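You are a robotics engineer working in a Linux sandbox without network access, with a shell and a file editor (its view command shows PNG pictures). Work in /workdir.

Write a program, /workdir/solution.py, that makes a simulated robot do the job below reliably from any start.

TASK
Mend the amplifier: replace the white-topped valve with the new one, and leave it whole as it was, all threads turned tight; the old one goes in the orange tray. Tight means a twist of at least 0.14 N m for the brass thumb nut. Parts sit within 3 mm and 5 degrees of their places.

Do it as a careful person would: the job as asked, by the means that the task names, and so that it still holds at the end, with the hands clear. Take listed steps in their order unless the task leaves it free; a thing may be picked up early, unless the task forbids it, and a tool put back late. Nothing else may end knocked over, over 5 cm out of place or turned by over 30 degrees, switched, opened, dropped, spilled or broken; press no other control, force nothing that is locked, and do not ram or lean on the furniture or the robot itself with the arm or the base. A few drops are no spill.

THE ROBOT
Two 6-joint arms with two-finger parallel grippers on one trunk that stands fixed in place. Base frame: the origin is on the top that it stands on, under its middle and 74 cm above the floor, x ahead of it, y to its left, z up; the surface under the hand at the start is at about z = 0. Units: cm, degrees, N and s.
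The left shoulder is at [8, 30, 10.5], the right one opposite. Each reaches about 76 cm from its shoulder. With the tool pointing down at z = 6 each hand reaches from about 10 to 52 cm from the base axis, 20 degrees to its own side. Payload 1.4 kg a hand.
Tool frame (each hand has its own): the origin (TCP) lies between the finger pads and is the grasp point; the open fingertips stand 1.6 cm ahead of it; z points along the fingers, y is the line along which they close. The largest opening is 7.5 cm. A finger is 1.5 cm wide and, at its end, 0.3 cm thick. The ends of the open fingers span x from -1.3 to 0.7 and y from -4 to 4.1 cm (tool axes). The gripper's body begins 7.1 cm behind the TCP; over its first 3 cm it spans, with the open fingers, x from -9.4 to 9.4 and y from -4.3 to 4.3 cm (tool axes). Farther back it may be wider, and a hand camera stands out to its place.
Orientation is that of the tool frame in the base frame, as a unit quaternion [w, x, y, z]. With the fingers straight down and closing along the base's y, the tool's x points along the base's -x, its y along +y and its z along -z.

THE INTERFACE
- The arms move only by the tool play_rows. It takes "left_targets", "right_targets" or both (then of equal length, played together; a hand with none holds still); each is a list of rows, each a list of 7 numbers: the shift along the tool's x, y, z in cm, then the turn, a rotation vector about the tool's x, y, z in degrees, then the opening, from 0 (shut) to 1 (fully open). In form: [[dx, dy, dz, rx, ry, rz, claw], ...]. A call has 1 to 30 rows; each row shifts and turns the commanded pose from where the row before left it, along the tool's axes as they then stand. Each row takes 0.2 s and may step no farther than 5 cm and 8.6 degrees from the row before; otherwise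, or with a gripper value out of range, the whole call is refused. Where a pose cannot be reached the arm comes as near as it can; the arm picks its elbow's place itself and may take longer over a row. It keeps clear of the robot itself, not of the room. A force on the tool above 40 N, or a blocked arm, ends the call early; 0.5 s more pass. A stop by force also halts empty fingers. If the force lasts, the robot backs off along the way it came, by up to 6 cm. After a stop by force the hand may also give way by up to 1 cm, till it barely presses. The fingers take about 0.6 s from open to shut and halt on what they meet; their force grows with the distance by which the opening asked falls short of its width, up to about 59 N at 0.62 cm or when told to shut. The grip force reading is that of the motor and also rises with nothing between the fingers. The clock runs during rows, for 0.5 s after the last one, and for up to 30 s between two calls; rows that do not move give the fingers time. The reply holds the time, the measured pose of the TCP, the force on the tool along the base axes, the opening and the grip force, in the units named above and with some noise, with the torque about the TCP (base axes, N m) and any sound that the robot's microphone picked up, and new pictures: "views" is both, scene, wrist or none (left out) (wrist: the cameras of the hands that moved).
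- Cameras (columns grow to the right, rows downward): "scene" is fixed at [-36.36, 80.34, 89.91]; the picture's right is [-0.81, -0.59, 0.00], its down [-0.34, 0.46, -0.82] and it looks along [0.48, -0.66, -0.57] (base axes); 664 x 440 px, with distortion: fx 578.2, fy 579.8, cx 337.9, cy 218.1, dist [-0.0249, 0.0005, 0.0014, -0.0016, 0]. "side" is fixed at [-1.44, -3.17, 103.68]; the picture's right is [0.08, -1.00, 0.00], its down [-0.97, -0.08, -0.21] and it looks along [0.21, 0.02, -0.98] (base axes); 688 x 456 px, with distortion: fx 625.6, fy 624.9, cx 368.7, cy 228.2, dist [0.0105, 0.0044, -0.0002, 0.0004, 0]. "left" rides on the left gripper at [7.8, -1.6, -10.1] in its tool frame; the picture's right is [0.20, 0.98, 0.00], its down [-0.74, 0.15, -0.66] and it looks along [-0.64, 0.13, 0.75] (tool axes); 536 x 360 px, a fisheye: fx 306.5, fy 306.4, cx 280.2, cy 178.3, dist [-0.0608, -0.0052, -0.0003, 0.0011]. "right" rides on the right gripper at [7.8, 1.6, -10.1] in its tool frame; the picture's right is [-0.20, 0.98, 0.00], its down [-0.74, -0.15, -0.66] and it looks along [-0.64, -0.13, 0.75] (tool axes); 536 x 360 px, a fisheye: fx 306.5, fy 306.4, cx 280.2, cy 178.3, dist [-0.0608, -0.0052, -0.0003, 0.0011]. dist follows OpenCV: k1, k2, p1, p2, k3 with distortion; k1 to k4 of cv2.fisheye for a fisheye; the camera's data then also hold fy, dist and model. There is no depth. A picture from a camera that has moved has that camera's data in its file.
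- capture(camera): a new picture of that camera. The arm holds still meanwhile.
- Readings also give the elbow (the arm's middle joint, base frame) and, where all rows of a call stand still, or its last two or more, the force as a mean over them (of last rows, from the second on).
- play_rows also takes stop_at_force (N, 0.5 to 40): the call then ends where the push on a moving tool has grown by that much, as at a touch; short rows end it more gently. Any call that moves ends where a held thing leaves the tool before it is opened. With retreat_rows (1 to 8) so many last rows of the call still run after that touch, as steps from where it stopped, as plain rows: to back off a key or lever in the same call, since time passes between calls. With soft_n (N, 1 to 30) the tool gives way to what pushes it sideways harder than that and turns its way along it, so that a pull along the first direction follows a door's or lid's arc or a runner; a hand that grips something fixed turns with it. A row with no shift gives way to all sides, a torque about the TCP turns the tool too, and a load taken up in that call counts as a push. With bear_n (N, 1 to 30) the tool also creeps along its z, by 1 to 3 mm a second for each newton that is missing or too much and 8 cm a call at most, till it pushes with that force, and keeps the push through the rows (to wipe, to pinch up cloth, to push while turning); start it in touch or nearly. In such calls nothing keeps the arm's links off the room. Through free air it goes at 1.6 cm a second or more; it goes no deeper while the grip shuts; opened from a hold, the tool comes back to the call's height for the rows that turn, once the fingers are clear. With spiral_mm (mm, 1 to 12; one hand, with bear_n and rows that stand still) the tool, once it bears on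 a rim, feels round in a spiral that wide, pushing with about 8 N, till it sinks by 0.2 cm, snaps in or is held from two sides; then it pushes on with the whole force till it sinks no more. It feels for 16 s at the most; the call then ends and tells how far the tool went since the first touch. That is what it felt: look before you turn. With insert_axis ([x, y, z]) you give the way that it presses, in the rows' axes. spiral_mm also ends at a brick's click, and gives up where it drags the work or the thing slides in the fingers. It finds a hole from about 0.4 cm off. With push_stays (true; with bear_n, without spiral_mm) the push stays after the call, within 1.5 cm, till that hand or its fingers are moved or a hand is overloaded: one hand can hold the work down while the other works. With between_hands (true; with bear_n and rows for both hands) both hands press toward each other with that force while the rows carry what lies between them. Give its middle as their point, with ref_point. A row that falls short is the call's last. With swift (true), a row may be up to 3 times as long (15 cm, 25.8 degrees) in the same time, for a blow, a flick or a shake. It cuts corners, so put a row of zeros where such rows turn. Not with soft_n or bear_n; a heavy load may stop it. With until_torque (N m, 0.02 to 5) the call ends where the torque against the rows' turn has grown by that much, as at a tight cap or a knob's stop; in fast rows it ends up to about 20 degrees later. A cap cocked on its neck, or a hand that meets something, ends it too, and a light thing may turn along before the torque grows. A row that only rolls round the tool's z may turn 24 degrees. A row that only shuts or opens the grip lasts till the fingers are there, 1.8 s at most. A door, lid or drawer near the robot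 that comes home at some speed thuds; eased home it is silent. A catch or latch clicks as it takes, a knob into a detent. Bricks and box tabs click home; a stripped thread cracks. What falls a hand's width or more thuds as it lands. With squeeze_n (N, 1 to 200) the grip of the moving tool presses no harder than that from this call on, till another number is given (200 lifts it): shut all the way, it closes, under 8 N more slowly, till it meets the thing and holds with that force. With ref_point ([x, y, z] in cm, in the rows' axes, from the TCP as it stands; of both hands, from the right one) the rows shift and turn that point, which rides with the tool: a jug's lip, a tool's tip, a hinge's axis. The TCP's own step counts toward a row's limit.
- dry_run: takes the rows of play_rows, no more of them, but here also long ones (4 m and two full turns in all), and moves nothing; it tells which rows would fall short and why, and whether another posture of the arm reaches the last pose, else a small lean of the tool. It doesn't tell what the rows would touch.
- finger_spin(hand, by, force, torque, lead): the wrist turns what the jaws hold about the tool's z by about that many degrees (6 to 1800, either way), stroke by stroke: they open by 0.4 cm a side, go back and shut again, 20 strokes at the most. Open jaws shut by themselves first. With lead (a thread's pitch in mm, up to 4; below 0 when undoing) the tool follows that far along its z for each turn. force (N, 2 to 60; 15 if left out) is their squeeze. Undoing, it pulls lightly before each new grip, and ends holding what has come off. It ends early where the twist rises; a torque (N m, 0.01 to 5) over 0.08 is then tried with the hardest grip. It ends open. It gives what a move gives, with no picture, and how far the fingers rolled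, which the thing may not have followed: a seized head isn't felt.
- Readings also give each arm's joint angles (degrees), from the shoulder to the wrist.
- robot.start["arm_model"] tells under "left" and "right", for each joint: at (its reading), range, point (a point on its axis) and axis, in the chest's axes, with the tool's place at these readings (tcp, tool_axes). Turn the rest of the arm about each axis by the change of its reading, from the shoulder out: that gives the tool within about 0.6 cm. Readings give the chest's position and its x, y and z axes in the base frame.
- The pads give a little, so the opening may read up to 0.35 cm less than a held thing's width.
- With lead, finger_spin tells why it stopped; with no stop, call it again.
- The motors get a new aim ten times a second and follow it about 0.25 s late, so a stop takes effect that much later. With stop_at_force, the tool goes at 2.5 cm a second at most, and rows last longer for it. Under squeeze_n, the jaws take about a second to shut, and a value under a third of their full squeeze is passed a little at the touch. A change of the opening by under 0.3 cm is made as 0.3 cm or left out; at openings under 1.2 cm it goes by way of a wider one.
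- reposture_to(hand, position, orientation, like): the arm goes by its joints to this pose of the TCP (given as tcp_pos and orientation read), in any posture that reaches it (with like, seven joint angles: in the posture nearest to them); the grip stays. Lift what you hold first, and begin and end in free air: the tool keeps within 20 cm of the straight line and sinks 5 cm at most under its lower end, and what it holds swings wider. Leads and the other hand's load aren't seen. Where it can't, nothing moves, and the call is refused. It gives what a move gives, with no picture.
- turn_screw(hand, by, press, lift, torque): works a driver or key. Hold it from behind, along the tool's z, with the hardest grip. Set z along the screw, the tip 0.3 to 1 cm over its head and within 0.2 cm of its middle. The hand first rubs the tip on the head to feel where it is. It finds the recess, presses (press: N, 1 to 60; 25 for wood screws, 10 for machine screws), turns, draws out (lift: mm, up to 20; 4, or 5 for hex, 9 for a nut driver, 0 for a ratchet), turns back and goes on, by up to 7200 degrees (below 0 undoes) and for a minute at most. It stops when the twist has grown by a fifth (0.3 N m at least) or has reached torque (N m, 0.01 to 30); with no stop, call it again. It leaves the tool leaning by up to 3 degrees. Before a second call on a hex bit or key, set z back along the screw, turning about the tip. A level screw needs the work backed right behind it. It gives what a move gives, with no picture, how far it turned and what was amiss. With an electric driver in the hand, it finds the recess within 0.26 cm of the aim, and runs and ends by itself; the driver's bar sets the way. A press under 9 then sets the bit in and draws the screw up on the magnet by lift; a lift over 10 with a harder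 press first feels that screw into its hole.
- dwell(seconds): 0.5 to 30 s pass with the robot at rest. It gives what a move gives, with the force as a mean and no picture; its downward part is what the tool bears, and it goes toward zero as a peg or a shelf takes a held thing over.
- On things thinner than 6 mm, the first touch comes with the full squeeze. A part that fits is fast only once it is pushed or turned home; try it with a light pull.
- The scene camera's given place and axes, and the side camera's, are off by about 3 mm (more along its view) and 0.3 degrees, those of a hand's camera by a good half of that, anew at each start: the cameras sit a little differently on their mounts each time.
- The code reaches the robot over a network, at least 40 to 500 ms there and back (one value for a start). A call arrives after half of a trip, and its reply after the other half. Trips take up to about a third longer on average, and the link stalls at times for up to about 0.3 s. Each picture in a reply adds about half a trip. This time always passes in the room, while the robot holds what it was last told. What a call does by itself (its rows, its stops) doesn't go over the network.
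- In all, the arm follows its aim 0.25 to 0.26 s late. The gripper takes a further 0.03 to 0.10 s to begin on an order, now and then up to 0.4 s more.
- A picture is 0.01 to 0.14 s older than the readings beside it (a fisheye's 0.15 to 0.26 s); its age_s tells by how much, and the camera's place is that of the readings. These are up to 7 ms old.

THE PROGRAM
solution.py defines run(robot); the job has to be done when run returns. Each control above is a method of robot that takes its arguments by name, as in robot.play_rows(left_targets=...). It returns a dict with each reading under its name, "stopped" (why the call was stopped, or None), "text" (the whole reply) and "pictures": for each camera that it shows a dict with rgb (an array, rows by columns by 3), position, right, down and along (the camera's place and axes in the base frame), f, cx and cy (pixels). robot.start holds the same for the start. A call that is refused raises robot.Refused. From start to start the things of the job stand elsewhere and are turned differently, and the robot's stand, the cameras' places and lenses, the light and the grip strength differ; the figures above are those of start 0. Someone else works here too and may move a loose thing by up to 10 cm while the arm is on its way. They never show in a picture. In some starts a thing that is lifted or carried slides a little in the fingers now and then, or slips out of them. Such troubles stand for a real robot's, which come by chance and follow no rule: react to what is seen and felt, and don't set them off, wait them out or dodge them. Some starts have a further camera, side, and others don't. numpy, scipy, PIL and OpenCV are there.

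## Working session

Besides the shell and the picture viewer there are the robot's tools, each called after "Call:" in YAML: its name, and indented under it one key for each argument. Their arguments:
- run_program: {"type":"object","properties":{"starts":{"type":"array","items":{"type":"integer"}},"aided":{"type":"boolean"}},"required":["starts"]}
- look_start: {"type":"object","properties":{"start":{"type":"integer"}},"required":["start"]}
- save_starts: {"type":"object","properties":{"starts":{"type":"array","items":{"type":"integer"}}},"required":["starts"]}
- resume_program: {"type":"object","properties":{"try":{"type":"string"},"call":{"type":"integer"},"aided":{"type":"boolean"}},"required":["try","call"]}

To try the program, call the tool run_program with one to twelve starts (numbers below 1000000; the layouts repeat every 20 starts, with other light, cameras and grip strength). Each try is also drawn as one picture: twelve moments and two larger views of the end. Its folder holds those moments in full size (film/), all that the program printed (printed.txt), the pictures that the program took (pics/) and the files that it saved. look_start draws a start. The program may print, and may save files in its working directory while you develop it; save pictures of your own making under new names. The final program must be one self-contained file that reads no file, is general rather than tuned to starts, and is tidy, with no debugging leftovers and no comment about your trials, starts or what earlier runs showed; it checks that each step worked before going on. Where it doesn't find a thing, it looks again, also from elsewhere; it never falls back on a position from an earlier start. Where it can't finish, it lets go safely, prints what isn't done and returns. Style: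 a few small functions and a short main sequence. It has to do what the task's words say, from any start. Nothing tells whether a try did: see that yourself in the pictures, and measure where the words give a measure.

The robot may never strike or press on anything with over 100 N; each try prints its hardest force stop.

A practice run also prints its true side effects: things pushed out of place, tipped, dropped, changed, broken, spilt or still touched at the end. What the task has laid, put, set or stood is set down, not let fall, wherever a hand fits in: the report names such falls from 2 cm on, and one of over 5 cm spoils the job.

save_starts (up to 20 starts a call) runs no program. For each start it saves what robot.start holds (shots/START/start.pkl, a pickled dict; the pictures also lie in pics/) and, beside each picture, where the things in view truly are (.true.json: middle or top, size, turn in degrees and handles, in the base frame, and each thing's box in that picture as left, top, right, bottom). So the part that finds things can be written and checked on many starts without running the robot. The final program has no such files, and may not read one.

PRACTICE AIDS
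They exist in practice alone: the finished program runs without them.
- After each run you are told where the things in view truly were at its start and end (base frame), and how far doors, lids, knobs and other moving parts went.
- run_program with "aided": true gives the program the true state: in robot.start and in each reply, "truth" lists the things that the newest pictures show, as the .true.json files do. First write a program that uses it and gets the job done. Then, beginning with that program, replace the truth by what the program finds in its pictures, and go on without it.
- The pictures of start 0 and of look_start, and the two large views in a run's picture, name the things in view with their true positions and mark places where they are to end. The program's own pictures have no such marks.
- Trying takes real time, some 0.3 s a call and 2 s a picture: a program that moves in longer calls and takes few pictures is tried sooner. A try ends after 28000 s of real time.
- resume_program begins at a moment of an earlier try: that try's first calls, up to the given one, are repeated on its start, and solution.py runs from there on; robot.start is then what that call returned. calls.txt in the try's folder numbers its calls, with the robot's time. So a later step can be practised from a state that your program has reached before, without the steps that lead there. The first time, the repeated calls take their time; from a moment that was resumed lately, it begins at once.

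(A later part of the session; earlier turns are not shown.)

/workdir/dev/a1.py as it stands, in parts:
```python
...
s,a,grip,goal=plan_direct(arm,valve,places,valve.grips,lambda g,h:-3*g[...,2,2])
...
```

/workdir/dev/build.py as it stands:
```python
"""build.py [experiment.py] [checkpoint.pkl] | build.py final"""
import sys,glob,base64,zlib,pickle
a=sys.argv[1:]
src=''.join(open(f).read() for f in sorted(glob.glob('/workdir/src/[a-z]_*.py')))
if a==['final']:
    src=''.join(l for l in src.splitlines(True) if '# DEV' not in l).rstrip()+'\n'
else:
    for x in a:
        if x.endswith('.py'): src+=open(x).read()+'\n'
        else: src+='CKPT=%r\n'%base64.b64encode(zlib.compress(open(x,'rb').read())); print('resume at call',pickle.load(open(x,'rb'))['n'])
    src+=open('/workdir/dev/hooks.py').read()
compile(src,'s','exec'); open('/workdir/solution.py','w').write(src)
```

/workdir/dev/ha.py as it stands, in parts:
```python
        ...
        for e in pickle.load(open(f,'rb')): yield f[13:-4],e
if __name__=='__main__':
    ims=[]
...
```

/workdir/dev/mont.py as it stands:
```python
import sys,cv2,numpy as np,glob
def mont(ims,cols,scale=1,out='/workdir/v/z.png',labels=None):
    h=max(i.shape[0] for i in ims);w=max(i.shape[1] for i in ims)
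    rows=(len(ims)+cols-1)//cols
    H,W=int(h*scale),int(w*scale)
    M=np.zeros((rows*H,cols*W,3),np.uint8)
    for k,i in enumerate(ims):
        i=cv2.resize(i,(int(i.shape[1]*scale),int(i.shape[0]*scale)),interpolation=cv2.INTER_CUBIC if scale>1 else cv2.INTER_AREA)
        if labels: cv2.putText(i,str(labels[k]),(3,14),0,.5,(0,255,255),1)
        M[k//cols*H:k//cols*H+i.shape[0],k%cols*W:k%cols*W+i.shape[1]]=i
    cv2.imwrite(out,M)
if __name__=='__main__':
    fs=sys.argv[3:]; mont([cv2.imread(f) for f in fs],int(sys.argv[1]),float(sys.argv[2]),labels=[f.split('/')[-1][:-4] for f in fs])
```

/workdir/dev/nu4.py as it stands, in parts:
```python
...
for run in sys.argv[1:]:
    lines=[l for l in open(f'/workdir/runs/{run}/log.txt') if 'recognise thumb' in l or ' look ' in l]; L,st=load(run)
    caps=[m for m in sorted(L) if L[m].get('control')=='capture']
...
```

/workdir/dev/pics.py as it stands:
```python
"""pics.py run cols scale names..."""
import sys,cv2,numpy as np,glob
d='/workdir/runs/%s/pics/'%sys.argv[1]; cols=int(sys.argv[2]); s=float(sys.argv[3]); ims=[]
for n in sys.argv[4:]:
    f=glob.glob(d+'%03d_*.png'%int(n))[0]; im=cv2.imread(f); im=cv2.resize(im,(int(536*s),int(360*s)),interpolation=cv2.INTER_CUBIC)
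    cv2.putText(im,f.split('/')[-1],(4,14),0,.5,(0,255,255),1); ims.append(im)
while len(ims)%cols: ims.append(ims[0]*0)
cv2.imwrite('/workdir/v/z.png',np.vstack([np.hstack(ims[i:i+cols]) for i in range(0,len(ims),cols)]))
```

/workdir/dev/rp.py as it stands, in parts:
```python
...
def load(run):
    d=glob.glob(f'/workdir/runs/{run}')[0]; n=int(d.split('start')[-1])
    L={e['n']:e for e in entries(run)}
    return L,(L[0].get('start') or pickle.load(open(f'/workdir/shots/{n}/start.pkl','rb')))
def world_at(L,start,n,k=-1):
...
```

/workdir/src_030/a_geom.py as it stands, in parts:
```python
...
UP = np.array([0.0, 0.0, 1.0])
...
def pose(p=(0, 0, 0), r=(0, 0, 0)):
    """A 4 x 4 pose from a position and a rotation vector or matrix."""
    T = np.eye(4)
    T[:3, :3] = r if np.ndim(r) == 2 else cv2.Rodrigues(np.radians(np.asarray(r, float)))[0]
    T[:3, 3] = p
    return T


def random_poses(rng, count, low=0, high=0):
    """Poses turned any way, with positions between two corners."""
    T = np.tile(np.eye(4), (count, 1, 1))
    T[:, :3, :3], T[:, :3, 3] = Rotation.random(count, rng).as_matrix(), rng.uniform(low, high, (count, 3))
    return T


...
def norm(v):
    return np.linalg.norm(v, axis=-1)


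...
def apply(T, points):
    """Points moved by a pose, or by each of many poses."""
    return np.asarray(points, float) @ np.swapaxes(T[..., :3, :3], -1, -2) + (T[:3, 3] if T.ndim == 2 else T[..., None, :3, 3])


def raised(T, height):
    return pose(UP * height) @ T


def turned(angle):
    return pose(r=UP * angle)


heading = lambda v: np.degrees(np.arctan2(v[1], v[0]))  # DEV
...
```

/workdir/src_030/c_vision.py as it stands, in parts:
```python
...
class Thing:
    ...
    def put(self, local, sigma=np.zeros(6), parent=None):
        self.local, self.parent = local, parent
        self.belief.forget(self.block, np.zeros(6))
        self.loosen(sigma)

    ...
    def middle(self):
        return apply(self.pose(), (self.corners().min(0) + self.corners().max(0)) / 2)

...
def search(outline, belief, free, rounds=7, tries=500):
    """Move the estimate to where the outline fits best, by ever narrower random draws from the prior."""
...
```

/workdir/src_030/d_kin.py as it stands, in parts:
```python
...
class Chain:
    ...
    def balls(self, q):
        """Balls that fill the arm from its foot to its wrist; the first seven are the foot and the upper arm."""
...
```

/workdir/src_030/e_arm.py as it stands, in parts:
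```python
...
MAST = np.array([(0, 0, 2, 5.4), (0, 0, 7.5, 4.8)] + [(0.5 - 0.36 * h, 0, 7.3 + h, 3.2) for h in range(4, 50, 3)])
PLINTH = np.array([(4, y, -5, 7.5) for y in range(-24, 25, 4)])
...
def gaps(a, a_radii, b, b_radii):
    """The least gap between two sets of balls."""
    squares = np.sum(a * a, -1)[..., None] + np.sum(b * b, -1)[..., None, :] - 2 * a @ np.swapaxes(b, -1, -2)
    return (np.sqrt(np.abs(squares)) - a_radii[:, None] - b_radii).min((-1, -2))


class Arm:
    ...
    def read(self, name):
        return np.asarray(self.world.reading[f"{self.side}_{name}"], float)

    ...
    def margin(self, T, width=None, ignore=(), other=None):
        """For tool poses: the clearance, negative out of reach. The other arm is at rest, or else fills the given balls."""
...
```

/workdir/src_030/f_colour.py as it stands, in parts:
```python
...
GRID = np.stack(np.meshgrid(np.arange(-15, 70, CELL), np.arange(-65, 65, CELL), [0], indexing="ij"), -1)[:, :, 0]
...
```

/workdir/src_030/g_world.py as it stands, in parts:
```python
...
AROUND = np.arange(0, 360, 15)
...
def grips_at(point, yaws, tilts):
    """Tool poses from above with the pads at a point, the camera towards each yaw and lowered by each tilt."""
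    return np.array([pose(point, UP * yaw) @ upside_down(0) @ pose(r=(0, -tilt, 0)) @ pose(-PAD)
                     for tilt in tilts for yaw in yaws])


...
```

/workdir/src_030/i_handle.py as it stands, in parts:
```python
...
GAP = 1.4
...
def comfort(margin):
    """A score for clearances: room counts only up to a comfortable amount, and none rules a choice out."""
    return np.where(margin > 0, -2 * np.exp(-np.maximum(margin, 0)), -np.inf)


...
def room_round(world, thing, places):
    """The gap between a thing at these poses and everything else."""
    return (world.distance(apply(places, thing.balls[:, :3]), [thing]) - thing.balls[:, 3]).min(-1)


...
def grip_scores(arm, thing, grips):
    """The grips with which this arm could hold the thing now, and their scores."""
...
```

```bash
cd /workdir; cat src/j_nuts.py; ls dev/exact*.py; cat dev/exact.py; cat dev/exact2.py | head -40
```

```text
# ---------------------------------------------------------------- the thumb nuts

PITCH, THREAD = 0.1, 0.6
TIGHT, IDLE_TWIST = 0.17, 0.09
STROKE_STEP = 8
UPRIGHT_GRIPS = grips_at(NUT_GRIP, AROUND, (9, 13, 17, 21, 26))


def stroke_grips(arm, nut):
    """The longest reachable row of grips round a nut, counterclockwise, in the nut's frame."""
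    grips = np.array([grips_at(NUT_GRIP, range(0, 360, STROKE_STEP), [tilt]) for tilt in range(0, 19, 3)])
    fine = arm.margin(nut.pose() @ grips, nut.width + GAP, [nut, arm.world.guard]) > 0.2
    runs = [(k, run) for k, row in enumerate(fine) for run, in ndimage.find_objects(ndimage.label(np.tile(row, 2))[0])]
    k, run = max(runs, key=lambda r: r[1].stop - r[1].start - r[0], default=(0, slice(0)))
    return np.vstack([grips[k], grips[k]])[run]


def come_to_nut(world, nut):
    """Put the open fingers of the arm that can turn a nut farthest round it. Returns the arm and its grip."""
    if max(len(stroke_grips(arm, nut)) for arm in world.arms) < 12:
        size_up(world, nut.middle())
    arm = max(world.arms, key=lambda arm: len(stroke_grips(arm, nut)) - norm(arm.chain.points[0] - nut.middle()) / 3)
    apart = norm(UPRIGHT_GRIPS[:, None, :2, 1] - stroke_grips(arm, nut)[:, :2, 1]).min(1, initial=2)
    scores = rate(arm, nut, laid(nut, nut.pose(), GUARD_Z + THREAD) @ UPRIGHT_GRIPS) - 20 * apart
    if scores.max() < -20:
        raise Failed("no hand can turn the thumb nut")
    grip = UPRIGHT_GRIPS[best(scores + steep(None, UPRIGHT_GRIPS))]
    world.other(arm).travel(REST)
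    reach(arm, nut, grip, UP * nut.lift)
    return arm, grip


def swing_to(arm, nut, grips, k):
    """Turn the open fingers round the nut to one of the grips, and measure how high the nut stands."""
    here = np.argmin(norm(rotvec(inv(arm.tool()) @ nut.pose() @ grips)))
    arm.jaws(nut.width + GAP)
    arm.run_rows(arm.solve(raised(nut.pose(), 0.1) @ grips[[*range(here, k, 2 if k > here else -2), k]]), swift=True)
    nut.loosen([0.01, 0.01, 0.1, 0, 0, 0])
    arm.world.confirm(arm, nut)
    arm.settle(nut.pose() @ grips[k], within=0.17)
    P("stroke", arm.side, len(grips), "h %.2f" % (nut.relative()[2, 3] - GUARD_Z), "t", arm.world.reading["time"])  # DEV
    return nut.relative()[2, 3] - GUARD_Z


def stroke(arm, nut, grips, way, squeeze):
    """Turn the nut through the grips, following its thread up (way = 1) or down (way = -1)."""
    clamp(arm, nut, squeeze)
    rise = way * PITCH * STROKE_STEP / 360
    arm.run_rows([arm.solve(raised(nut.pose(), rise * k) @ grips[k]) for k in range(1, len(grips))])


def return_to(arm, nut, grips, grip):
    swing_to(arm, nut, grips, np.argmin(norm(rotvec(inv(grip) @ grips))))
    arm.settle(nut.pose() @ grip, within=0.13)


def comes_off(arm, nut):
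    """Try to lift the nut off its stud; if it comes, the arm holds it."""
    place, start = nut.relative(), arm.tool()
    take(arm, nut)
    arm.slide(raised(start, 1.3), 0.3)
    if arm.tool()[2, 3] > start[2, 3] + 0.5:
        return True
    arm.slide(start)
    let_go(arm)
    nut.put(place, FLAT * 0.02, arm.world.amplifier)
    return False


def unscrew(world, nut):
    """Undo a nut stroke by stroke and lift it off its stud."""
    arm, grip = come_to_nut(world, nut)
    nut.tight, heights = False, []
    for _ in range(70):
        grips = stroke_grips(arm, nut)
        heights.append(swing_to(arm, nut, grips, 0))
        stroke(arm, nut, grips, 1, 40 if heights[-1] < 0.2 else nut.squeeze)
        if min(heights[-3:]) > THREAD - 0.13 or len(heights) % 8 == 0 and heights[-1] < heights[-6] + 0.1:
            return_to(arm, nut, grips, grip)
            if comes_off(arm, nut):
                arm.slide(raised(arm.tool(), 0.6))
                return world.confirm(arm, nut)
    raise Failed("the thumb nut does not come off")


def twist(arm, nut):
    """The torque (N m) with which a nut resists being screwed on, beyond the friction of the wrist."""
    moment = arm.read("moment") + np.cross(arm.tool()[:3, 3] - nut.middle(), arm.read("force")) / 100
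    return moment[2] - IDLE_TWIST


def is_tight(arm, nut, grip):
    """Turn the nut on in small steps with a hard grip, until it proves to be loose or tight."""
    clamp(arm, nut, 45)
    twists = []
    for angle in range(3, 43, 3):
        arm.run_rows([arm.solve(nut.pose() @ turned(-angle) @ grip)])
        twists.append(twist(arm, nut))
        if len(twists) > 3 and not TIGHT / 3 < np.mean(twists[-4:]) < TIGHT:
            break
    P("  twists", np.array(twists))  # DEV
    arm.run_rows([arm.solve(nut.pose() @ turned(-angle - 5) @ grip)])
    return np.mean(twists[-4:]) >= TIGHT


def tighten(world, nut):
    """Run a nut down with a light grip, then turn it tight."""
    arm, grip = come_to_nut(world, nut)
    for count in range(70):
        grips = stroke_grips(arm, nut)[::-1]
        if swing_to(arm, nut, grips, 0) < 0.17 + count / 400 and is_tight(arm, nut, grips[0]):
            nut.tight = True
            return_to(arm, nut, grips, grip)
            arm.slide(raised(arm.tool(), nut.lift + THREAD))
            return
        stroke(arm, nut, grips, -1, 16)
    raise Failed("the thumb nut does not get tight")


dev/exact.py
dev/exact2.py
dev/exact3.py
dev/exact4.py
dev/exact5.py
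"""exact.py run : replay a run's own solution.py on its logged replies, reporting memory"""
import sys,os,glob,resource,time,numpy as np
from lib import entries,Pic
L=entries(sys.argv[1]); d=glob.glob('/workdir/runs/'+sys.argv[1])[0]
for e in L: e.pop('fits',None)
os.makedirs('/tmp/exact',exist_ok=True); os.chdir('/tmp/exact')
class R:
    class Refused(Exception): pass
    start=L[0]['start']; n=0; peak=0
    def __getattr__(s,name):
        def f(**a):
            R.n+=1
            if R.n>=len(L): print('end of log',name,rss()); os._exit(0)
            e=L[R.n]
            if e['control']!=name: print('diverged at',R.n,name,e['control']); os._exit(0)
            pk=resource.getrusage(0).ru_maxrss//1024
            if pk>R.peak+40: R.peak=pk; print(R.n,'rss',rss(),'peak',pk,flush=True)
            r=dict(e['reply']); r['pictures']={c:dict(p,rgb=np.ascontiguousarray(p['rgb'])) for c,p in (r.get('pictures') or {}).items()}
            return r
        return f
G={}; exec(compile(open(d+'/solution.py').read(),'solution.py','exec'),G); print('base',rss()); G['run'](R())
"""exact.py run : replay a run's own solution.py on its logged replies, reporting memory"""
import sys,os,glob,resource,time,numpy as np
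from lib import entries,Pic
L=entries(sys.argv[1]); d=glob.glob('/workdir/runs/'+sys.argv[1])[0]
for e in L: e.pop('fits',None)
os.makedirs('/tmp/exact',exist_ok=True); os.chdir('/tmp/exact')
class R:
    class Refused(Exception): pass
    start=L[0]['start']; n=0; peak=0
    def __getattr__(s,name):
        def f(**a):
            R.n+=1
            if R.n>=len(L): print('end of log',name,rss()); os._exit(0)
            e=L[R.n]
            if e['control']!=name: print('diverged at',R.n,name,e['control']); os._exit(0)
            pk=resource.getrusage(0).ru_maxrss//1024
            if pk>R.peak+40: R.peak=pk; print(R.n,'rss',rss(),'peak',pk,flush=True)
            r=dict(e['reply']); r['pictures']={c:dict(p,rgb=np.ascontiguousarray(p['rgb'])) for c,p in (r.get('pictures') or {}).items()}
            return r
        return f

R.peak=1e9; del L[int(sys.argv[2]):]
G={}; exec(compile(open(d+'/solution.py').read().replace('view.last = outline, miss, trust','pass'),'solution.py','exec'),G)
tp=G['try_pose']; acc=[]
def try_pose(thing,stills,T,doubt):
    if thing.name=='thumb nut':
        G['SHINY'].append('brass'); acc.append(tp(thing,stills,T,doubt)); G['SHINY'].pop(); R.k=len(stills)
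    return tp(thing,stills,T,doubt)
def P(*a):
    if a[0]=='recognise' and a[1]=='thumb nut':
        s=np.array([x[0] for x in acc]); T=acc[s.argmax()][1]; mid=T@[0,0,.73,1]
        tr=[t['centre'] for e in L[max(1,R.n-3):R.n+1] for t in e['reply'].get('truth',[]) if t['name']=='brass thumb nut']
        err=min([np.linalg.norm(mid[:3]-c) for c in tr]+[99])
        if max(s.max(),a[2].max())>.27: print('#%d v%d %s %.2f[%d]>%.2f[%d] 2nd %.2f |'%(R.n,R.k,'TRUE' if err<1.6 else 'false',a[2].max(),a[2].argmax(),s.max(),s.argmax(),np.sort(s)[-2:][0]),end=' ',flush=True)
        acc.clear()
G['try_pose']=try_pose; G['P']=P; G['run'](R())
```

```bash
cd /workdir; awk '/put_nut_on 0 t 1207/,0' runs/031_start124/log.txt | grep -E "stroke|twists|=====|lowered" | sed -E 's/stroke (left|right) //; s/ t [0-9.]+//' | tr '\n' '|' | cut -c1-5000; echo; cat dev/exact5.py | tail -30; cat src/d_kin.py | sed -n '1,200p' | grep -n -A22 "def hand_balls"; grep -n -A25 "def hand_balls" src/*.py | head -40
```

```text
===== put_nut_on 0 call 526| lowered thumb nut 0 0.49| lowered thumb nut 1 0.6| lowered thumb nut 2 -0.03|20 h 0.60|20 h 0.58|20 h 0.54|20 h 0.50|20 h 0.46|20 h 0.43|20 h 0.40|20 h 0.37|20 h 0.32|20 h 0.26|20 h 0.24|20 h 0.20|  twists [ 0.   -0.02  0.   -0.02]|20 h 0.15|  twists [-0.04  0.04 -0.04 -0.  ]|20 h 0.10|  twists [-0.01  0.   -0.09  0.03]|20 h 0.06|  twists [ 0.   -0.01 -0.02 -0.02]|20 h 0.04|  twists [0.16 0.19 0.22 0.2 ]|20 h 0.03|===== put_nut_on 0 call 748| lowered thumb nut 0 0.52| lowered thumb nut 1 0.58| lowered thumb nut 2 0.58| lowered thumb nut 3 -0.01|15 h 0.61|12 h 0.60|12 h 0.58|12 h 0.55|12 h 0.54|12 h 0.52|12 h 0.49|12 h 0.47|12 h 0.45|12 h 0.42|12 h 0.42|13 h 0.38|14 h 0.32|14 h 0.31|14 h 0.27|14 h 0.22|14 h 0.20|  twists [-0.02 -0.01 -0.03 -0.01]|14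 h 0.17|  twists [ 0.03 -0.01  0.01 -0.01]|16 h 0.14|  twists [ 0.05  0.04  0.03 -0.  ]|16 h 0.10|  twists [-0.02 -0.03  0.03 -0.03]|16 h 0.08|  twists [ 0.07  0.04  0.02 -0.03]|16 h 0.04|  twists [ 0.01  0.01  0.01 -0.01]|16 h -0.01|  twists [0.11 0.1  0.08 0.12 0.14 0.28 0.25]|16 h 0.02|===== stand_back 0 call 1171|

        l,p=f['state']['things'][0]
        if l is not None: final=(l,f['state']['mean'][:6])
for e in L: e.pop('fits',None)
os.makedirs('/tmp/exact%s'%sys.argv[1],exist_ok=True); os.chdir('/tmp/exact%s'%sys.argv[1])
class R:
    class Refused(Exception): pass
    start=L[0]['start']; n=0
    def __getattr__(s,name):
        def f(**a):
            R.n+=1; e=L[R.n]
            if e['control']!=name: print('diverged at',R.n,flush=True); os._exit(0)
            r=dict(e['reply']); r['pictures']={c:dict(p,rgb=np.ascontiguousarray(p['rgb'])) for c,p in (r.get('pictures') or {}).items()}
            return r
        return f
src=open(d+'/solution.py').read().replace("view.camera.put(view.eye, [0.1, 0.1, 0.1, 0.3, 0.3, 0.3])","view.camera.put(view.eye, np.array([0.1, 0.1, 0.1, 0.3, 0.3, 0.3]))")
G=dict(WAV=[.3]); exec(compile(src,'solution.py','exec'),G)
A=final[0]@G['pose'](final[1][:3],final[1][3:])

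import pickle
rec=G['recognise']; OUT=[]
def recognise(world,views,thing,poses,askew=False):
    views=list(views); v=views[0]
    if thing.name=='amplifier' and v.camera.parent:
        vd={k:x for k,x in v.__dict__.items() if k!='camera'}
        OUT.append(dict(n=R.n,view=vd,waver=v.camera.waver() if hasattr(v.camera,'waver') else 2.2,poses=poses,A=A,hands=[(h.pose(),float(a.read('gripper_width'))) for h,a in zip(world.hands,world.arms)],
            parts=[p.relative() for p in world.things if p.parent is thing]))
        pickle.dump(OUT,open('/tmp/handamp_%s.pkl'%sys.argv[1],'wb'))
    return rec(world,views,thing,poses,askew)
def calibrate(*a): os._exit(0)
G.update(recognise=recognise,calibrate=calibrate); G['run'](R())
src/b_shapes.py:138:def hand_balls(width, camera_y):
src/b_shapes.py-139-    """Balls (x, y, z, radius) that fill a hand, in the tool frame."""
src/b_shapes.py-140-    finger = [(0.4, 1.45, 0.2), (-0.7, 1.45, 0.2), (0.4, 0.3, 0.35), (-1.1, 0.3, 0.35), (0.3, -1.2, 0.5), (-1.9, -1.2, 0.5),
src/b_shapes.py-141-              (0, -2.7, 0.8), (-2.9, -2.7, 0.8), (-0.3, -4.3, 1.2), (-4.5, -4.5, 1.1), (-0.4, -6, 1.45), (-3, -6, 1.45),
src/b_shapes.py-142-              (-6.3, -5.8, 1.3), (-8.5, -6.3, 1.3)]
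src/b_shapes.py-143-    balls = [(x, s * (width / 2 + r), z, r) for x, z, r in finger for s in (-1, 1)]
src/b_shapes.py-144-    balls += [(x, y, -8.4, 1.7) for x in (-8, -4.4, -0.7) for y in (-3, 0, 3)]
src/b_shapes.py-145-    balls += [(-4.4, 0, z, 3.3) for z in (-11.5, -15, -18.5)] + [(-8.3, 0, -10.3, 1.5)]
src/b_shapes.py-146-    return np.array(balls + [(x, camera_y * x / 8, -12.3, 1.1) for x in (1.5, 3.5, 5.5)] + [(8.7, camera_y, -11.5, 2.3)])
src/b_shapes.py-147-
src/b_shapes.py-148-
```

```bash
cd /workdir; cat dev/mkfault.py | head -90; cat dev/mk27.sh; ls dev/x_*.py
```

```text
"""mkfault.py START:name:count:(dx,dy,dz|flip|wall|tight) ... -> x_fault.py"""
import sys,pickle,numpy as np
F=[]
for a in sys.argv[1:]:
    n,name,count,d=a.split(':'); s=pickle.load(open(f'/workdir/shots/{n}/start.pkl','rb'))
    F.append((list(map(float,s['pictures']['scene']['position']))+list(map(float,s['left_tcp_pos'])),name,int(count),d if d.isalpha() else eval(d)))
open('x_fault.py','w').write(f'FAULTS={F!r}\n'+open('fault_body.py').read())
s=open('../src/i_handle.py').read(); s=s[s.index('def park('):s.index('def line_up')]
s=s.replace('def park(','def park_inverted(').replace('else up - abs','else -up - abs').replace('may_turn=False','may_turn=thing is world.guard').replace('thing.rests[k % 2 * rng.integers(len(thing.rests))]','thing.rests[rng.integers(1,len(thing.rests)) if k%2 else 1]')
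open('x_fault.py','a').write(s)
s=open('../src/i_handle.py').read()
a=s[s.index('def plan_handover('):s.index('def clamp')]; b=s[s.index('def hand_over('):s.index('def nudge')]
open('x_fault.py','a').write(a.replace('raised(grips[b[j]], 4.5)','raised(grips[b[j]], -4.5*np.sign(grips[b[j]][2,2]))')+b.replace('* 4.5','* -4.5*np.sign(grip[2,2])'))
python3 mkfault.py 20:guard:0:invert 23:guard:0:invert 26:guard:0:invert 31:guard:0:invert 22:thumb_nut:0:invert 25:thumb_nut:1:invert 27:thumb_nut:0:invert 33:thumb_nut:1:invert "38:x:0:noside" "24:thumb_nut:3:(0,0,8)" "36:guard:2:(0,0,9)" "32:thumb_nut:4:(0,0,10)"; sed -i 's/ + 2.5 \* righted//' x_fault.py; python3 build.py x_fault.py
dev/x_fail.py
dev/x_fault.py
dev/x_look.py
dev/x_probe.py
```

```bash
cd /workdir/dev; ls -t | head -60 | tr '\n' ' '; echo; cat rp.py; cat lib.py | head -50; cat fault_body.py; ls /tmp/*.pkl 2>/dev/null | head -30; df -h /workdir | tail -1
```

```text
pics.py x_fail.py e11.py e10.py x_look.py e9.py hm.py ha3.py ha2.py ha.py exact5.py exact4.py nu4.py e8.py nu3.py gd2.py gd1.py x_fault.py mk27.sh e7.py nu2.py mkfault.py fakeall.sh fake.py fault_body.py e6.py vp1.py nu1.py e5.py e4.py cl3.py cl2.py cl1.py t1.py exact3.py e3.py exact2.py shiny.py hooks.py e2.py exact.py ampe.py ampt.py e1.py a8.py a7.py a6.py a5.py rec.py slid.py a4.py a3.py a1.py a2.py t3.py t2.py tw.py lg.sh plan.py calls.py 
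"""helpers to replay logged looks offline"""
from lib import *
import os
def run(robot): pass
_cwd=os.getcwd(); os.makedirs('/tmp/rp',exist_ok=True); os.chdir('/tmp/rp')
exec(open('/workdir/dev/hooks.py').read()); os.chdir(_cwd)
def load(run):
    d=glob.glob(f'/workdir/runs/{run}')[0]; n=int(d.split('start')[-1])
    L={e['n']:e for e in entries(run)}
    return L,(L[0].get('start') or pickle.load(open(f'/workdir/shots/{n}/start.pkl','rb')))
def world_at(L,start,n,k=-1):
    class R: pass
    m=n
    while 'fits' not in L[m]: m-=1
    R.start=start; w=World(R); e=L[n]; _restore(w,L[m]['fits'][k]['state']); w.chart([])
    for i in range(m+1,n+1):
        w.reading.update(L[i]['reply'])
        for a in w.arms: a.update()
    if not e['reply'].get('pictures'): return w,None,None
    name,p=list(e['reply']['pictures'].items())[0]
    cam=[c for c in w.cameras+[a.camera for a in w.arms] if c.name==name][0]
    return w,cam.parent,w.view(cam,p)
restore=_restore
def before(L,st,n):
    """the world just before the fits of look n, with a robot that replays that look"""
    m=n-1
    while 'fits' not in L[m]: m-=1
    class R: start=st
    w=World(R); _restore(w,L[m]['fits'][-1]['state']); w.chart([])
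    for i in range(m+1,n):
        w.reading.update(L[i]['reply'])
        for a in w.arms: a.update()
    R.capture=lambda camera: L[n]['reply']; R.Refused=KeyError
    def note(w,view,things,sh,ln):
        w.lastview=view; print('   ',' '.join('%s %.2f/%d'%(t.name.split()[-1][:5],*x) for t,*x in zip(things,sh,ln) if x[1]))
    World.note=note; World.trace=lambda *a:None
    return w,[a for a in w.arms if a.side==L[n]['args']['camera']][0]
import glob,pickle,sys,time
sys.path.insert(0,'/workdir/dev')
for f in sorted(glob.glob('/workdir/src/[a-y]*.py')): exec(compile(open(f).read(),f,'exec'))
from mont import mont
np.set_printoptions(precision=2, suppress=True, linewidth=200)
class Pic(dict):
    def __getitem__(s,k):
        v=dict.__getitem__(s,k)
        return cv2.imread(v)[:,:,::-1] if k=='rgb' and isinstance(v,str) else v
def entries(run):
    d=glob.glob(f'/workdir/runs/{run}')[0]; f=open(d+'/log.pkl','rb'); L=[]
    try:
        while 1: L.append(pickle.load(f))
    except (EOFError,pickle.UnpicklingError): pass
    if isinstance(L[0],list): return L[0]
    pics=iter(sorted((p for p in glob.glob(d+'/pics/*.png') if '/000_' not in p),key=lambda p:int(p.split('/')[-1].split('_')[0])))
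    for e in L[1:]:
        for c,p in (e['reply'].get('pictures') or {}).items():
            e['reply']['pictures'][c]=Pic(p,rgb=next(pics,None))
    return L
def rpose(r,h):
    w,x,y,z=r[h+'_orientation']; return pose(r[h+'_tcp_pos'],Rotation.from_quat([x,y,z,w]).as_matrix())
def cpose(p): return pose(p['position'],Rotation.from_matrix(np.array([p['right'],p['down'],p['along']]).T).as_matrix())
def amp_truth(tr):
    g=[t for t in tr if t['name']=='valve amplifier'][0]; yaw=g['yaw']
    n=[np.array(t['centre']) for t in tr if t['name']=='brass thumb nut' and abs(t['centre'][2]-15.5)<.15]
    if len(n)==2:
        d=n[0]-n[1]; y=np.degrees(np.arctan2(d[1],d[0])); yaw=yaw+np.clip((y-yaw+90)%180-90,-.5,.5)
    return pose([*g['centre'][:2],0],[0,0,yaw])@pose((0,-3.2,0))
def draw(rgb,uv,good,s=2,crop=None):
    im=(255*(np.clip(rgb[:,:,::-1],0,255)/255.)**.75).astype(np.uint8); o=np.zeros(2)
    if crop is not None:
        x0,y0,x1,y1=map(int,crop); im=im[y0:y1,x0:x1]; o=np.array([x0,y0])
    im=cv2.resize(im,None,fx=s,fy=s,interpolation=cv2.INTER_CUBIC)
    for p,g in zip(uv,good): cv2.circle(im,tuple(np.round(((p-o+.5)*s-.5)*8).astype(int).tolist()),7,(0,255,0) if g else (255,0,255),-1,cv2.LINE_AA,3)
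    return im
def overlay(view,s=2,crop=None):
    o,miss,trust=view.last
    return draw(view.rgb,o.pixels(),(abs(miss)<1)&(trust>.2),s,crop)

_carry=carry; _count={}; _wake=wake; _nudge=nudge
def _mine(w):
    s=w.robot.start; key=np.r_[s['pictures']['scene']['position'],s['left_tcp_pos']]
    return [f[1:] for f in FAULTS if abs(key-f[0]).max()<.03]
def wake(w):
    w.new.all_grips=w.new.grips
    if any(f[2]=='tight' for f in _mine(w)):
        z=apply(w.new.grips,[PAD])[:,0,2]; w.new.grips=w.new.grips[z>4]; print('test: few grips')
    if any(f[2]=='noside' for f in _mine(w)): w.cameras=w.cameras[:1]; print('test: no side')
    if any(f[2]=='handfind' for f in _mine(w)): _count['blind']=1; w.cameras=w.cameras[:1]; print('test: hand find')
    _wake(w)
_identify=identify
def identify(w,t,views,hints=()):
    if t is w.amplifier and _count.get('blind') and not hints:
        views=[v for v in views if v.camera.parent]
        if not views: return False
    return _identify(w,t,views,hints)
def nudge(w,t):
    _nudge(w,t); w.new.grips=w.new.all_grips
def carry(arm,place):
    t=arm.held; w=arm.world
    _count[t.name]=_count.get(t.name,0)+1
    for name,count,d in _mine(w):
        if t.name.replace(' ','_')==name and _count[t.name]==count and d not in('tight','noside','handfind','invert'):
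            print('test drop',name,'at call',NCALL[0]); P('TEST DROP',NCALL[0])
            if d=='flip':
                T=random_poses(w.rng,150000,(15,-35,3),(45,35,16)); T=T[(T[:,2,2]<.3)&((abs(T[:,2,0])<.3)|t.round)]
                pts=apply(T,t.balls[:,:3]); T=T[(w.distance(pts*[1,1,0]+UP,[t]).min(1)>2.5)&(pts[...,2].min(1)>1.5)]
                T=T[arm.margin(holding(arm,T),OPEN,[t])>1]
                if not len(T): print('no flip pose'); continue
                k=np.argmin(T[:,2,2]*25+T[:,2,3]); P('flip',len(T),T[k,:3,3],lean(T[k])); print('flip',T[k,:3,3],lean(T[k]))
                arm.travel(arm.solve(holding(arm,T[k])))
            else: arm.slide(pose(w.amplifier.pose()[:3,:3]@d)@arm.tool())
            arm.jaws(t.width+1.5); arm.jaws(0,25)
    return _carry(arm,place)
_take_off=take_off
def take_off(w,t):
    inv_=[f for f in _mine(w) if f[2]=='invert' and f[0]==t.name.replace(' ','_') and (t is w.guard or t is w.nuts[f[1]])]
    _take_off(w,t) if t.parent or not inv_ else None
    if inv_ and _count.get('inv',0)<3:
        _count['inv']=_count.get('inv',0)+1
        for _ in range(4):
            if t.pose()[2,2]<-.9: print('test: inverted',t.name,NCALL[0]); break
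            P('TEST INVERT',NCALL[0]); park_inverted(w,t,t.middle())
/tmp/D.pkl
/tmp/D2.pkl
/tmp/ampdata.pkl
/tmp/carve_025_start38.pkl
/tmp/carve_025_start47.pkl
/tmp/carve_025_start6.pkl
/tmp/handamp_025_start29.pkl
/tmp/handamp_025_start38.pkl
/tmp/handamp_025_start6.pkl
/tmp/handamp_026_start102.pkl
/tmp/handamp_027_start38.pkl
/tmp/handamp_028_start114.pkl
/tmp/handamp_028_start117.pkl
/tmp/handamp_028_start121.pkl
/dev/vda        252G   18G   65G  21% /
```

```bash
cd /workdir/dev; cat > mv1.py <<'E'
from rp import *
import re
def at_step(run,step):
    L,st=load(run); n=int(re.search(r'===== %s 0 t \S+ call (\d+)'%step,open(f'/workdir/runs/{run}/log.txt').read()).group(1))
    w=world_at(L,st,n)[0]
    return w
if __name__=='__main__':
    w=at_step('031_start130','plug_in'); v=w.new; T0=v.pose(); print(T0,v.middle())
    print(w.heights.shape,GRID[0,0])
    H=ndimage.grey_opening(w.heights,2); x0,y0=GRID[0,0][:2].astype(int)
    for y in range(-12,14,2): print(y,H[24-x0:52-x0,y-y0].round().astype(int))
    for x in (29,30,31,32,33,34):
      for yaw in (0,-20,-40):
        T=pose((x,2,0))@turned(yaw)@pose(-v.middle()*[1,1,0])@T0 if 0 else pose((x,2,0))@turned(yaw)@pose(-apply(T0,UP*5.2)*[1,1,0])@T0
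        v.put(T); out=[]
        for arm in w.arms:
            G=T@v.grips; m=arm.margin(G,v.width+GAP,[v]); m2=arm.margin(raised(G,v.lift),v.width+GAP,[v])
            out.append('%s %d %d max %.2f'%(arm.side,(m>0).sum(),((m>0)&(m2>0)).sum(),np.nanmax(np.minimum(m,m2))))
        print(x,'head %.0f'%heading(T[:3,2]),'room %.1f'%room_round(w,v,T),out)
E
python3 mv1.py
```

```text
[[-0.   -0.33  0.94 26.49]
 [-0.    0.94  0.33 -4.24]
 [-1.    0.   -0.    1.47]
 [ 0.    0.    0.    1.  ]] [31.03 -2.66  1.46]
(85, 130) [-15. -65.   0.]
-12 [ 0  0  0  0  0  0  0  0  0  0  0  0  0  0  9 11 13 14 16 28 28 28 28 28 28 28 28 28]
-10 [ 0  0  0  0  0  0  0  0  0  0  0  0  0  0 12 13 15 17 28 28 28 28 28 28 28 28 28 28]
-8 [ 0  0  0  0  0  0  0  0  0  0  0  0  0  0 14 16 17 19 28 28 28 28 28 28 28 28 28 28]
-6 [ 0  0  0  0  0  0  0  0  0  0  0  0  0  0 14 18 20 28 28 28 28 28 28 28 28 28 28 28]
-4 [ 0  0  0  0  0  0  0  0  0  0  0  0  0  0 15 21 28 28 28 28 28 28 28 28 28 28 28 28]
-2 [ 0  0  0  0  0  0  0  0  0  0  0  0  0  0 15 24 28 28 28 28 28 28 28 28 28 28 28 28]
0 [ 0  0  0  0  0  0  0  0  0  0  0  0  0  0 15 25 28 28 28 28 28 28 28 28 28 28 28 28]
2 [ 0  0  0  0  0  0  0  0  0  0  0  0  0  0 14 25 28 28 28 28 28 28 28 28 28 28 28 28]
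4 [ 0  0  0  0  0  0  0  0  0  0  0  0  0  0 15 25 27 28 28 28 28 28 28 28 28 28 28 28]
6 [ 0  0  0  0  0  0  0  0  0  0  0  0  0  0 14 23 25 27 28 28 28 28 28 28 28 28 28 28]
8 [ 0  0  0  0  0  0  0  0  0  0  0  0  0  0 15 21 23 25 26 28 28 28 28 28 28 28 28 28]
10 [ 0  0  0  0  0  0  0  0  0  0  0  0  0  0 15 19 21 23 24 26 28 28 28 28 28 28 28 28]
12 [ 0  0  0  0  0  0  0  0  0  0  0  0  0  0 15 18 19 21 23 24 26 28 28 28 28 28 28 28]
29 head 19 room 1.2 ['left 8 8 max 1.06', 'right 5 5 max 0.91']
29 head -1 room 0.8 ['left 9 9 max 1.09', 'right 9 8 max 0.68']
29 head -21 room 1.0 ['left 7 7 max 1.02', 'right 4 4 max 0.88']
30 head 19 room 2.2 ['left 3 3 max 0.72', 'right 2 2 max 0.72']
30 head -1 room 1.8 ['left 8 8 max 0.88', 'right 6 6 max 1.04']
30 head -21 room 2.0 ['left 5 5 max 0.73', 'right 2 2 max 0.53']
31 head 19 room 2.3 ['left 0 0 max -0.28', 'right 2 2 max 0.28']
31 head -1 room 2.1 ['left 2 2 max 0.37', 'right 8 8 max 0.86']
31 head -21 room 2.3 ['left 3 3 max 0.37', 'right 0 0 max -0.06']
32 head 19 room 1.3 ['left 0 0 max -0.24', 'right 0 0 max -0.15']
32 head -1 room 1.1 ['left 1 1 max 0.04', 'right 2 2 max 0.49']
32 head -21 room 1.3 ['left 1 1 max 0.24', 'right 0 0 max -0.09']
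33 head 19 room 0.3 ['left 0 0 max -0.14', 'right 0 0 max -0.09']
33 head -1 room 0.1 ['left 0 0 max -0.05', 'right 0 0 max -0.02']
33 head -21 room 0.3 ['left 0 0 max -0.08', 'right 0 0 max -0.10']
34 head 19 room -0.7 ['left 0 0 max -0.06', 'right 0 0 max -0.14']
34 head -1 room -0.9 ['left 0 0 max -0.09', 'right 0 0 max -0.08']
34 head -21 room -0.7 ['left 0 0 max -0.74', 'right 0 0 max -0.09']
```

```bash
cd /workdir/dev; cat > mv2.py <<'E'
"""share of displaced poses that cannot be gripped"""
from mv1 import *
RUNS=['026_start%d'%n for n in range(100,112)]+['028_start%d'%n for n in range(112,120)]
def displaced(w,t,rng,n,room=0.0):
    T0=t.pose(); c=t.middle()*[1,1,0]; out=[]
    while len(out)<n:
        T=pose(c+turned(rng.uniform(0,360))[:3,0]*rng.uniform(3,10))@turned(rng.uniform(-30,30))@pose(-c)@T0
        p=apply(T,t.balls[:,:3])
        if room_round(w,t,T)>room and gaps(p,t.balls[:,3],np.vstack([MAST,PLINTH])[:,:3],np.vstack([MAST,PLINTH])[:,3])>0: out.append(T)
    return out
def grippable(w,t): return any(np.isfinite(grip_scores(a,t,t.grips)[1]).any() for a in w.arms)
if __name__=='__main__':
  for run in RUNS[int(sys.argv[1])::2]:
    w=at_step(run,'plug_in'); rng=np.random.default_rng(1); res={}; t0=time.time()
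    for name,t,n in (('valve',w.new,40),('guard',w.guard,20),('nut0',w.nuts[0],20),('nut1',w.nuts[1],20)):
        T0=t.pose(); bad=[]
        for T in displaced(w,t,rng,n):
            t.put(T)
            if not grippable(w,t): bad.append(T)
        t.put(T0); res[name]=bad
    pickle.dump(res,open('/tmp/bad_%s.pkl'%run,'wb'))
    print(run,w.new.middle()[:2],{k:len(v) for k,v in res.items()},'%.0fs'%(time.time()-t0),flush=True)
E
(OMP_NUM_THREADS=1 timeout 560 python3 mv2.py 0 > /tmp/m0 2>&1 & OMP_NUM_THREADS=1 timeout 560 python3 mv2.py 1 > /tmp/m1 2>&1; wait); sort /tmp/m0 /tmp/m1
```

```text
026_start100 [ 19.79 -23.44] {'valve': 0, 'guard': 7, 'nut0': 0, 'nut1': 0} 9s
026_start101 [ 20.33 -17.02] {'valve': 0, 'guard': 0, 'nut0': 0, 'nut1': 0} 7s
026_start102 [ 36.66 -19.66] {'valve': 5, 'guard': 1, 'nut0': 0, 'nut1': 0} 9s
026_start103 [ 24.19 -12.22] {'valve': 0, 'guard': 0, 'nut0': 0, 'nut1': 0} 8s
026_start104 [17.75 20.99] {'valve': 4, 'guard': 0, 'nut0': 0, 'nut1': 0} 9s
026_start105 [ 41.16 -15.82] {'valve': 0, 'guard': 0, 'nut0': 0, 'nut1': 0} 9s
026_start106 [31.14  3.51] {'valve': 6, 'guard': 3, 'nut0': 0, 'nut1': 0} 9s
026_start107 [41.42 -9.56] {'valve': 0, 'guard': 0, 'nut0': 0, 'nut1': 0} 8s
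026_start108 [ 23.91 -28.51] {'valve': 2, 'guard': 0, 'nut0': 0, 'nut1': 0} 9s
026_start109 [ 27.39 -11.72] {'valve': 11, 'guard': 3, 'nut0': 0, 'nut1': 0} 8s
026_start110 [31.   -2.62] {'valve': 5, 'guard': 0, 'nut0': 0, 'nut1': 0} 8s
026_start111 [ 27.39 -16.56] {'valve': 0, 'guard': 0, 'nut0': 0, 'nut1': 0} 8s
028_start112 [ 45.17 -11.67] {'valve': 0, 'guard': 0, 'nut0': 0, 'nut1': 0} 8s
028_start113 [47.11 -7.78] {'valve': 10, 'guard': 0, 'nut0': 0, 'nut1': 0} 8s
028_start114 [ 34.35 -11.35] {'valve': 12, 'guard': 1, 'nut0': 0, 'nut1': 0} 9s
028_start115 [ 21.07 -21.73] {'valve': 1, 'guard': 0, 'nut0': 0, 'nut1': 0} 9s
028_start116 [ 33.6  -18.48] {'valve': 0, 'guard': 0, 'nut0': 0, 'nut1': 0} 9s
028_start117 [42.95 -1.84] {'valve': 2, 'guard': 0, 'nut0': 0, 'nut1': 0} 8s
028_start118 [44.23 -1.41] {'valve': 0, 'guard': 1, 'nut0': 0, 'nut1': 0} 8s
028_start119 [ 40.2  -10.73] {'valve': 3, 'guard': 4, 'nut0': 0, 'nut1': 0} 11s
```

```bash
cd /workdir/dev; cat > mv3.py <<'E'
from mv2 import *
fine=np.vstack([grips_at(UP * z, AROUND, sign * np.arange(45, 151, 7.5)) @ pose(UP * depth) for z in (2.2, 3,4.2, 5.2,6.2, 7.3) for sign in (-1, 1) for depth in (0, 0.3)])
def push_plan(world,thing):
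    corners=apply(thing.pose(),thing.corners()); plans=[]
    tips = np.repeat(random_poses(world.rng, 15000, (-2, 0, 0), (0.8, 0, 0))[:, None], 4, 1)
    tips[:, 2:, 0, 3], tips[:, ::3, 2, 3] = 2.6, 3
    tips=tips[tips[:, 0, 2, 2] < -0.7] @ pose(UP * -1.5)
    for way in [s*a for a in thing.pose()[:3,:3].T if abs(a[2])<.7 for s in (-1,1)]:
        place=pose(way*2.6)@thing.pose()
        grip=max(np.nanmax(arm.margin(place@thing.grips,thing.width+GAP,[thing])) for arm in world.arms)
        gain=min(room_round(world,thing,place),RM)+KG*grip-norm(place[:3,3]-(28,0,0))/KC
        edge=thing.middle()+way*((corners-thing.middle())@way).min()
        paths=pose([*edge[:2],corners[:,2].max()-.5],UP*heading(way))@tips
        scores=[comfort(arm.margin(paths,0,[thing]).min(1))+5*np.minimum(arm.margin(paths[:,1],0),.4) for arm in world.arms]
        plans.append((gain+np.nanmax(scores)/4,place,np.nanmax(scores)))
    return max(plans,key=lambda p:p[0])
RM,KG,KC=2,2,10
if __name__=='__main__':
  for run in RUNS[int(sys.argv[1])::2]:
    res=pickle.load(open('/tmp/bad_%s.pkl'%run,'rb'))
    if not any(res.values()): continue
    w=at_step(run,'plug_in')
    for name,t in (('valve',w.new),('guard',w.guard)):
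        T0=t.pose(); out=[]
        for T in res[name]:
            t.put(T); g=t.grips; f=''
            if name=='valve': t.grips=fine; f='F' if grippable(w,t) else 'f'; t.grips=g
            s='(%.0f,%.0f,%.0f)%s:'%(*t.middle()[:2],heading(T[:3,2 if name=='valve' else 0]),f)
            for k in range(3):
                sc,place,ps=push_plan(w,t)
                if not np.isfinite(sc): s+='X'; break
                t.put(place); s+='n' if ps>-1 else 'b'
                if grippable(w,t): s+='+'; break
            out.append(s)
        t.put(T0)
        if out: print(run[-3:],name,' '.join(out),flush=True)
E
(OMP_NUM_THREADS=1 timeout 570 python3 mv3.py 0 > /tmp/m0 2>&1 & OMP_NUM_THREADS=1 timeout 570 python3 mv3.py 1 > /tmp/m1 2>&1; wait); sort /tmp/m0 /tmp/m1
```

```text
100 guard (48,-32,161):n+ (52,-39,-168):b+ (48,-33,158):n+ (49,-33,158):n+ (40,-40,176):nnn+ (46,-41,-170):n+ (49,-40,170):n+
102 guard (35,-37,178):n+
102 valve (40,-15,53)f:n+ (41,-20,85)f:b+ (40,-14,57)f:n+ (40,-15,60)f:n+ (39,-16,59)f:nn+
104 valve (17,27,147)F:n+ (16,26,145)F:b+ (12,27,90)F:b+ (22,25,94)f:n+
106 guard (47,-28,161):n+ (39,-36,179):n+ (45,-27,178):b+
106 valve (27,3,-90)f:b+ (27,1,-77)f:nn+ (35,3,-98)f:n+ (36,-0,-92)f:b+ (35,-5,-88)f:n+ (35,6,-81)f:b+
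108 valve (14,-29,104)f:n+ (27,-24,115)f:b+
109 guard (23,37,1):n+ (29,36,1):n+ (23,38,-3):n+
109 valve (26,-5,6)f:b+ (30,-7,-34)f:n+ (30,-13,-35)f:n+ (31,-6,-45)f:n+ (31,-8,-48)f:n+ (31,-15,-52)f:n+ (32,-16,-48)f:bn+ (31,-7,-27)f:n+ (29,-6,-21)f:n+ (28,-7,-21)F:n+ (30,-8,-28)f:n+
110 valve (32,2,34)f:n+ (31,0,27)F:n+ (33,5,37)f:n+ (32,3,17)F:b+ (33,-6,-6)f:b+
113 valve (43,-7,108)f:b+ (46,-4,142)F:n+ (43,-8,121)f:b+ (49,-11,133)f:nnn+ (48,-15,139)F:n+ (43,-7,92)f:n+ (45,-2,140)F:n+ (42,-2,106)f:b+ (42,-6,112)f:b+ (51,-2,92)f:n+
114 guard (23,-34,164):n+
114 valve (37,-17,-61)f:nn+ (36,-4,-46)F:nnn (36,-14,-45)f:nn+ (37,-15,-50)f:nn+ (37,-2,-49)f:nn+ (32,-3,-79)f:n+ (38,-15,-93)f:b+ (39,-16,-89)f:nb+ (33,-4,-46)F:nnn (36,-15,-57)f:n+ (36,-7,-64)F:n+ (36,-14,-44)f:n+
115 valve (16,-27,-153)f:n+
117 valve (38,0,62)f:b+ (48,-8,70)f:n+
118 guard (32,-14,-160):n+
119 guard (21,-25,-140):n+ (24,-22,-136):n+ (26,-20,-125):b+ (29,-18,-128):n+
119 valve (41,-15,-29)F:n+ (42,-14,-27)F:n+ (41,-18,-22)F:nnn+
```

```bash
cd /workdir; for f in runs/02[5-8]_*/log.txt; do grep "^roll" $f | awk 'NR%3==0' | sed -E 's/roll \[\((-?[0-9]+), ([0-9]+)\), \((-?[0-9]+), ([0-9]+)\).*/\1\/\3/'; done | sort -n | tr '\n' ' '; echo; ls runs/030_start124/pics | grep png | awk -F_ '$1>340 && $1<520' | tr '\n' ' '; echo; ls runs/030_start126/pics | grep png | awk -F_ '$1>280 && $1<420' | tr '\n' ' '
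```

```text
31/-73 128/-29 133/-78 199/176 214/106 245/158 248/100 255/98 257/126 259/116 259/158 266/96 272/132 274/169 277/188 281/175 283/260 285/77 294/173 298/172 300/117 300/234 324/149 325/187 331/170 332/113 335/236 336/169 339/172 341/230 342/160 345/195 347/186 351/211 354/163 356/183 360/148 361/236 365/202 367/179 367/233 377/223 379/215 381/160 384/194 384/214 387/276 391/243 395/264 398/206 401/221 413/262 416/224 417/344 422/222 423/254 435/368 444/298 465/313 497/326 
343_right.png 349_right.png 355_right.png 365_right.png 371_right.png 377_right.png 379_right.png 388_right.png 389_scene.png 390_side.png 392_right.png 396_right.png 401_right.png 403_right.png 408_right.png 409_scene.png 410_side.png 411_scene.png 412_side.png 414_right.png 416_right.png 419_left.png 422_left.png 425_right.png 426_scene.png 427_side.png 428_scene.png 429_side.png 431_right.png 433_right.png 435_right.png 438_left.png 442_right.png 445_right.png 454_right.png 458_right.png 459_right.png 468_scene.png 469_side.png 470_scene.png 471_side.png 472_scene.png 473_side.png 475_left.png 477_left.png 478_scene.png 479_side.png 481_left.png 483_left.png 485_left.png 487_left.png 492_right.png 493_right.png 501_left.png 502_scene.png 503_side.png 504_scene.png 505_side.png 507_left.png 510_right.png 513_left.png 516_right.png 519_right.png 
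284_right.png 291_right.png 298_right.png 304_right.png 307_right.png 313_right.png 314_scene.png 315_side.png 317_right.png 320_right.png 325_right.png 328_right.png 336_right.png 337_scene.png 338_side.png 341_left.png 342_scene.png 343_side.png 346_right.png 350_right.png 361_right.png 365_right.png 366_right.png 370_scene.png 371_side.png 373_scene.png 374_side.png 375_scene.png 376_side.png 378_left.png 380_left.png 384_right.png 385_right.png 396_left.png 397_scene.png 398_side.png 401_left.png 403_left.png 405_left.png 408_right.png 412_right.png 416_right.png 419_right.png 
```

```bash
cd /workdir; python3 dev/pics.py 030_start124 4 0.8 458 459 468 469 477 483 492 501; cp v/z.png v/a.png;  python3 dev/pics.py 030_start126 4 0.8 361 365 366 378 380 384 385 396; python3 -c "
import cv2,numpy as np
cv2.imwrite('v/z.png',np.vstack([cv2.imread('v/a.png'),cv2.imread('v/z.png')]))"; cat runs/030_start124/printed.txt runs/030_start126/printed.txt
```

```text
Mishap at 'put in tray': the right arm is held up.
The new valve is in, the guard is on, both nuts are tight and the old valve lies in the tray.
Mishap at 'put in tray': the tray is not where it was.
The new valve is in, the guard is on, both nuts are tight and the old valve lies in the tray.
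```

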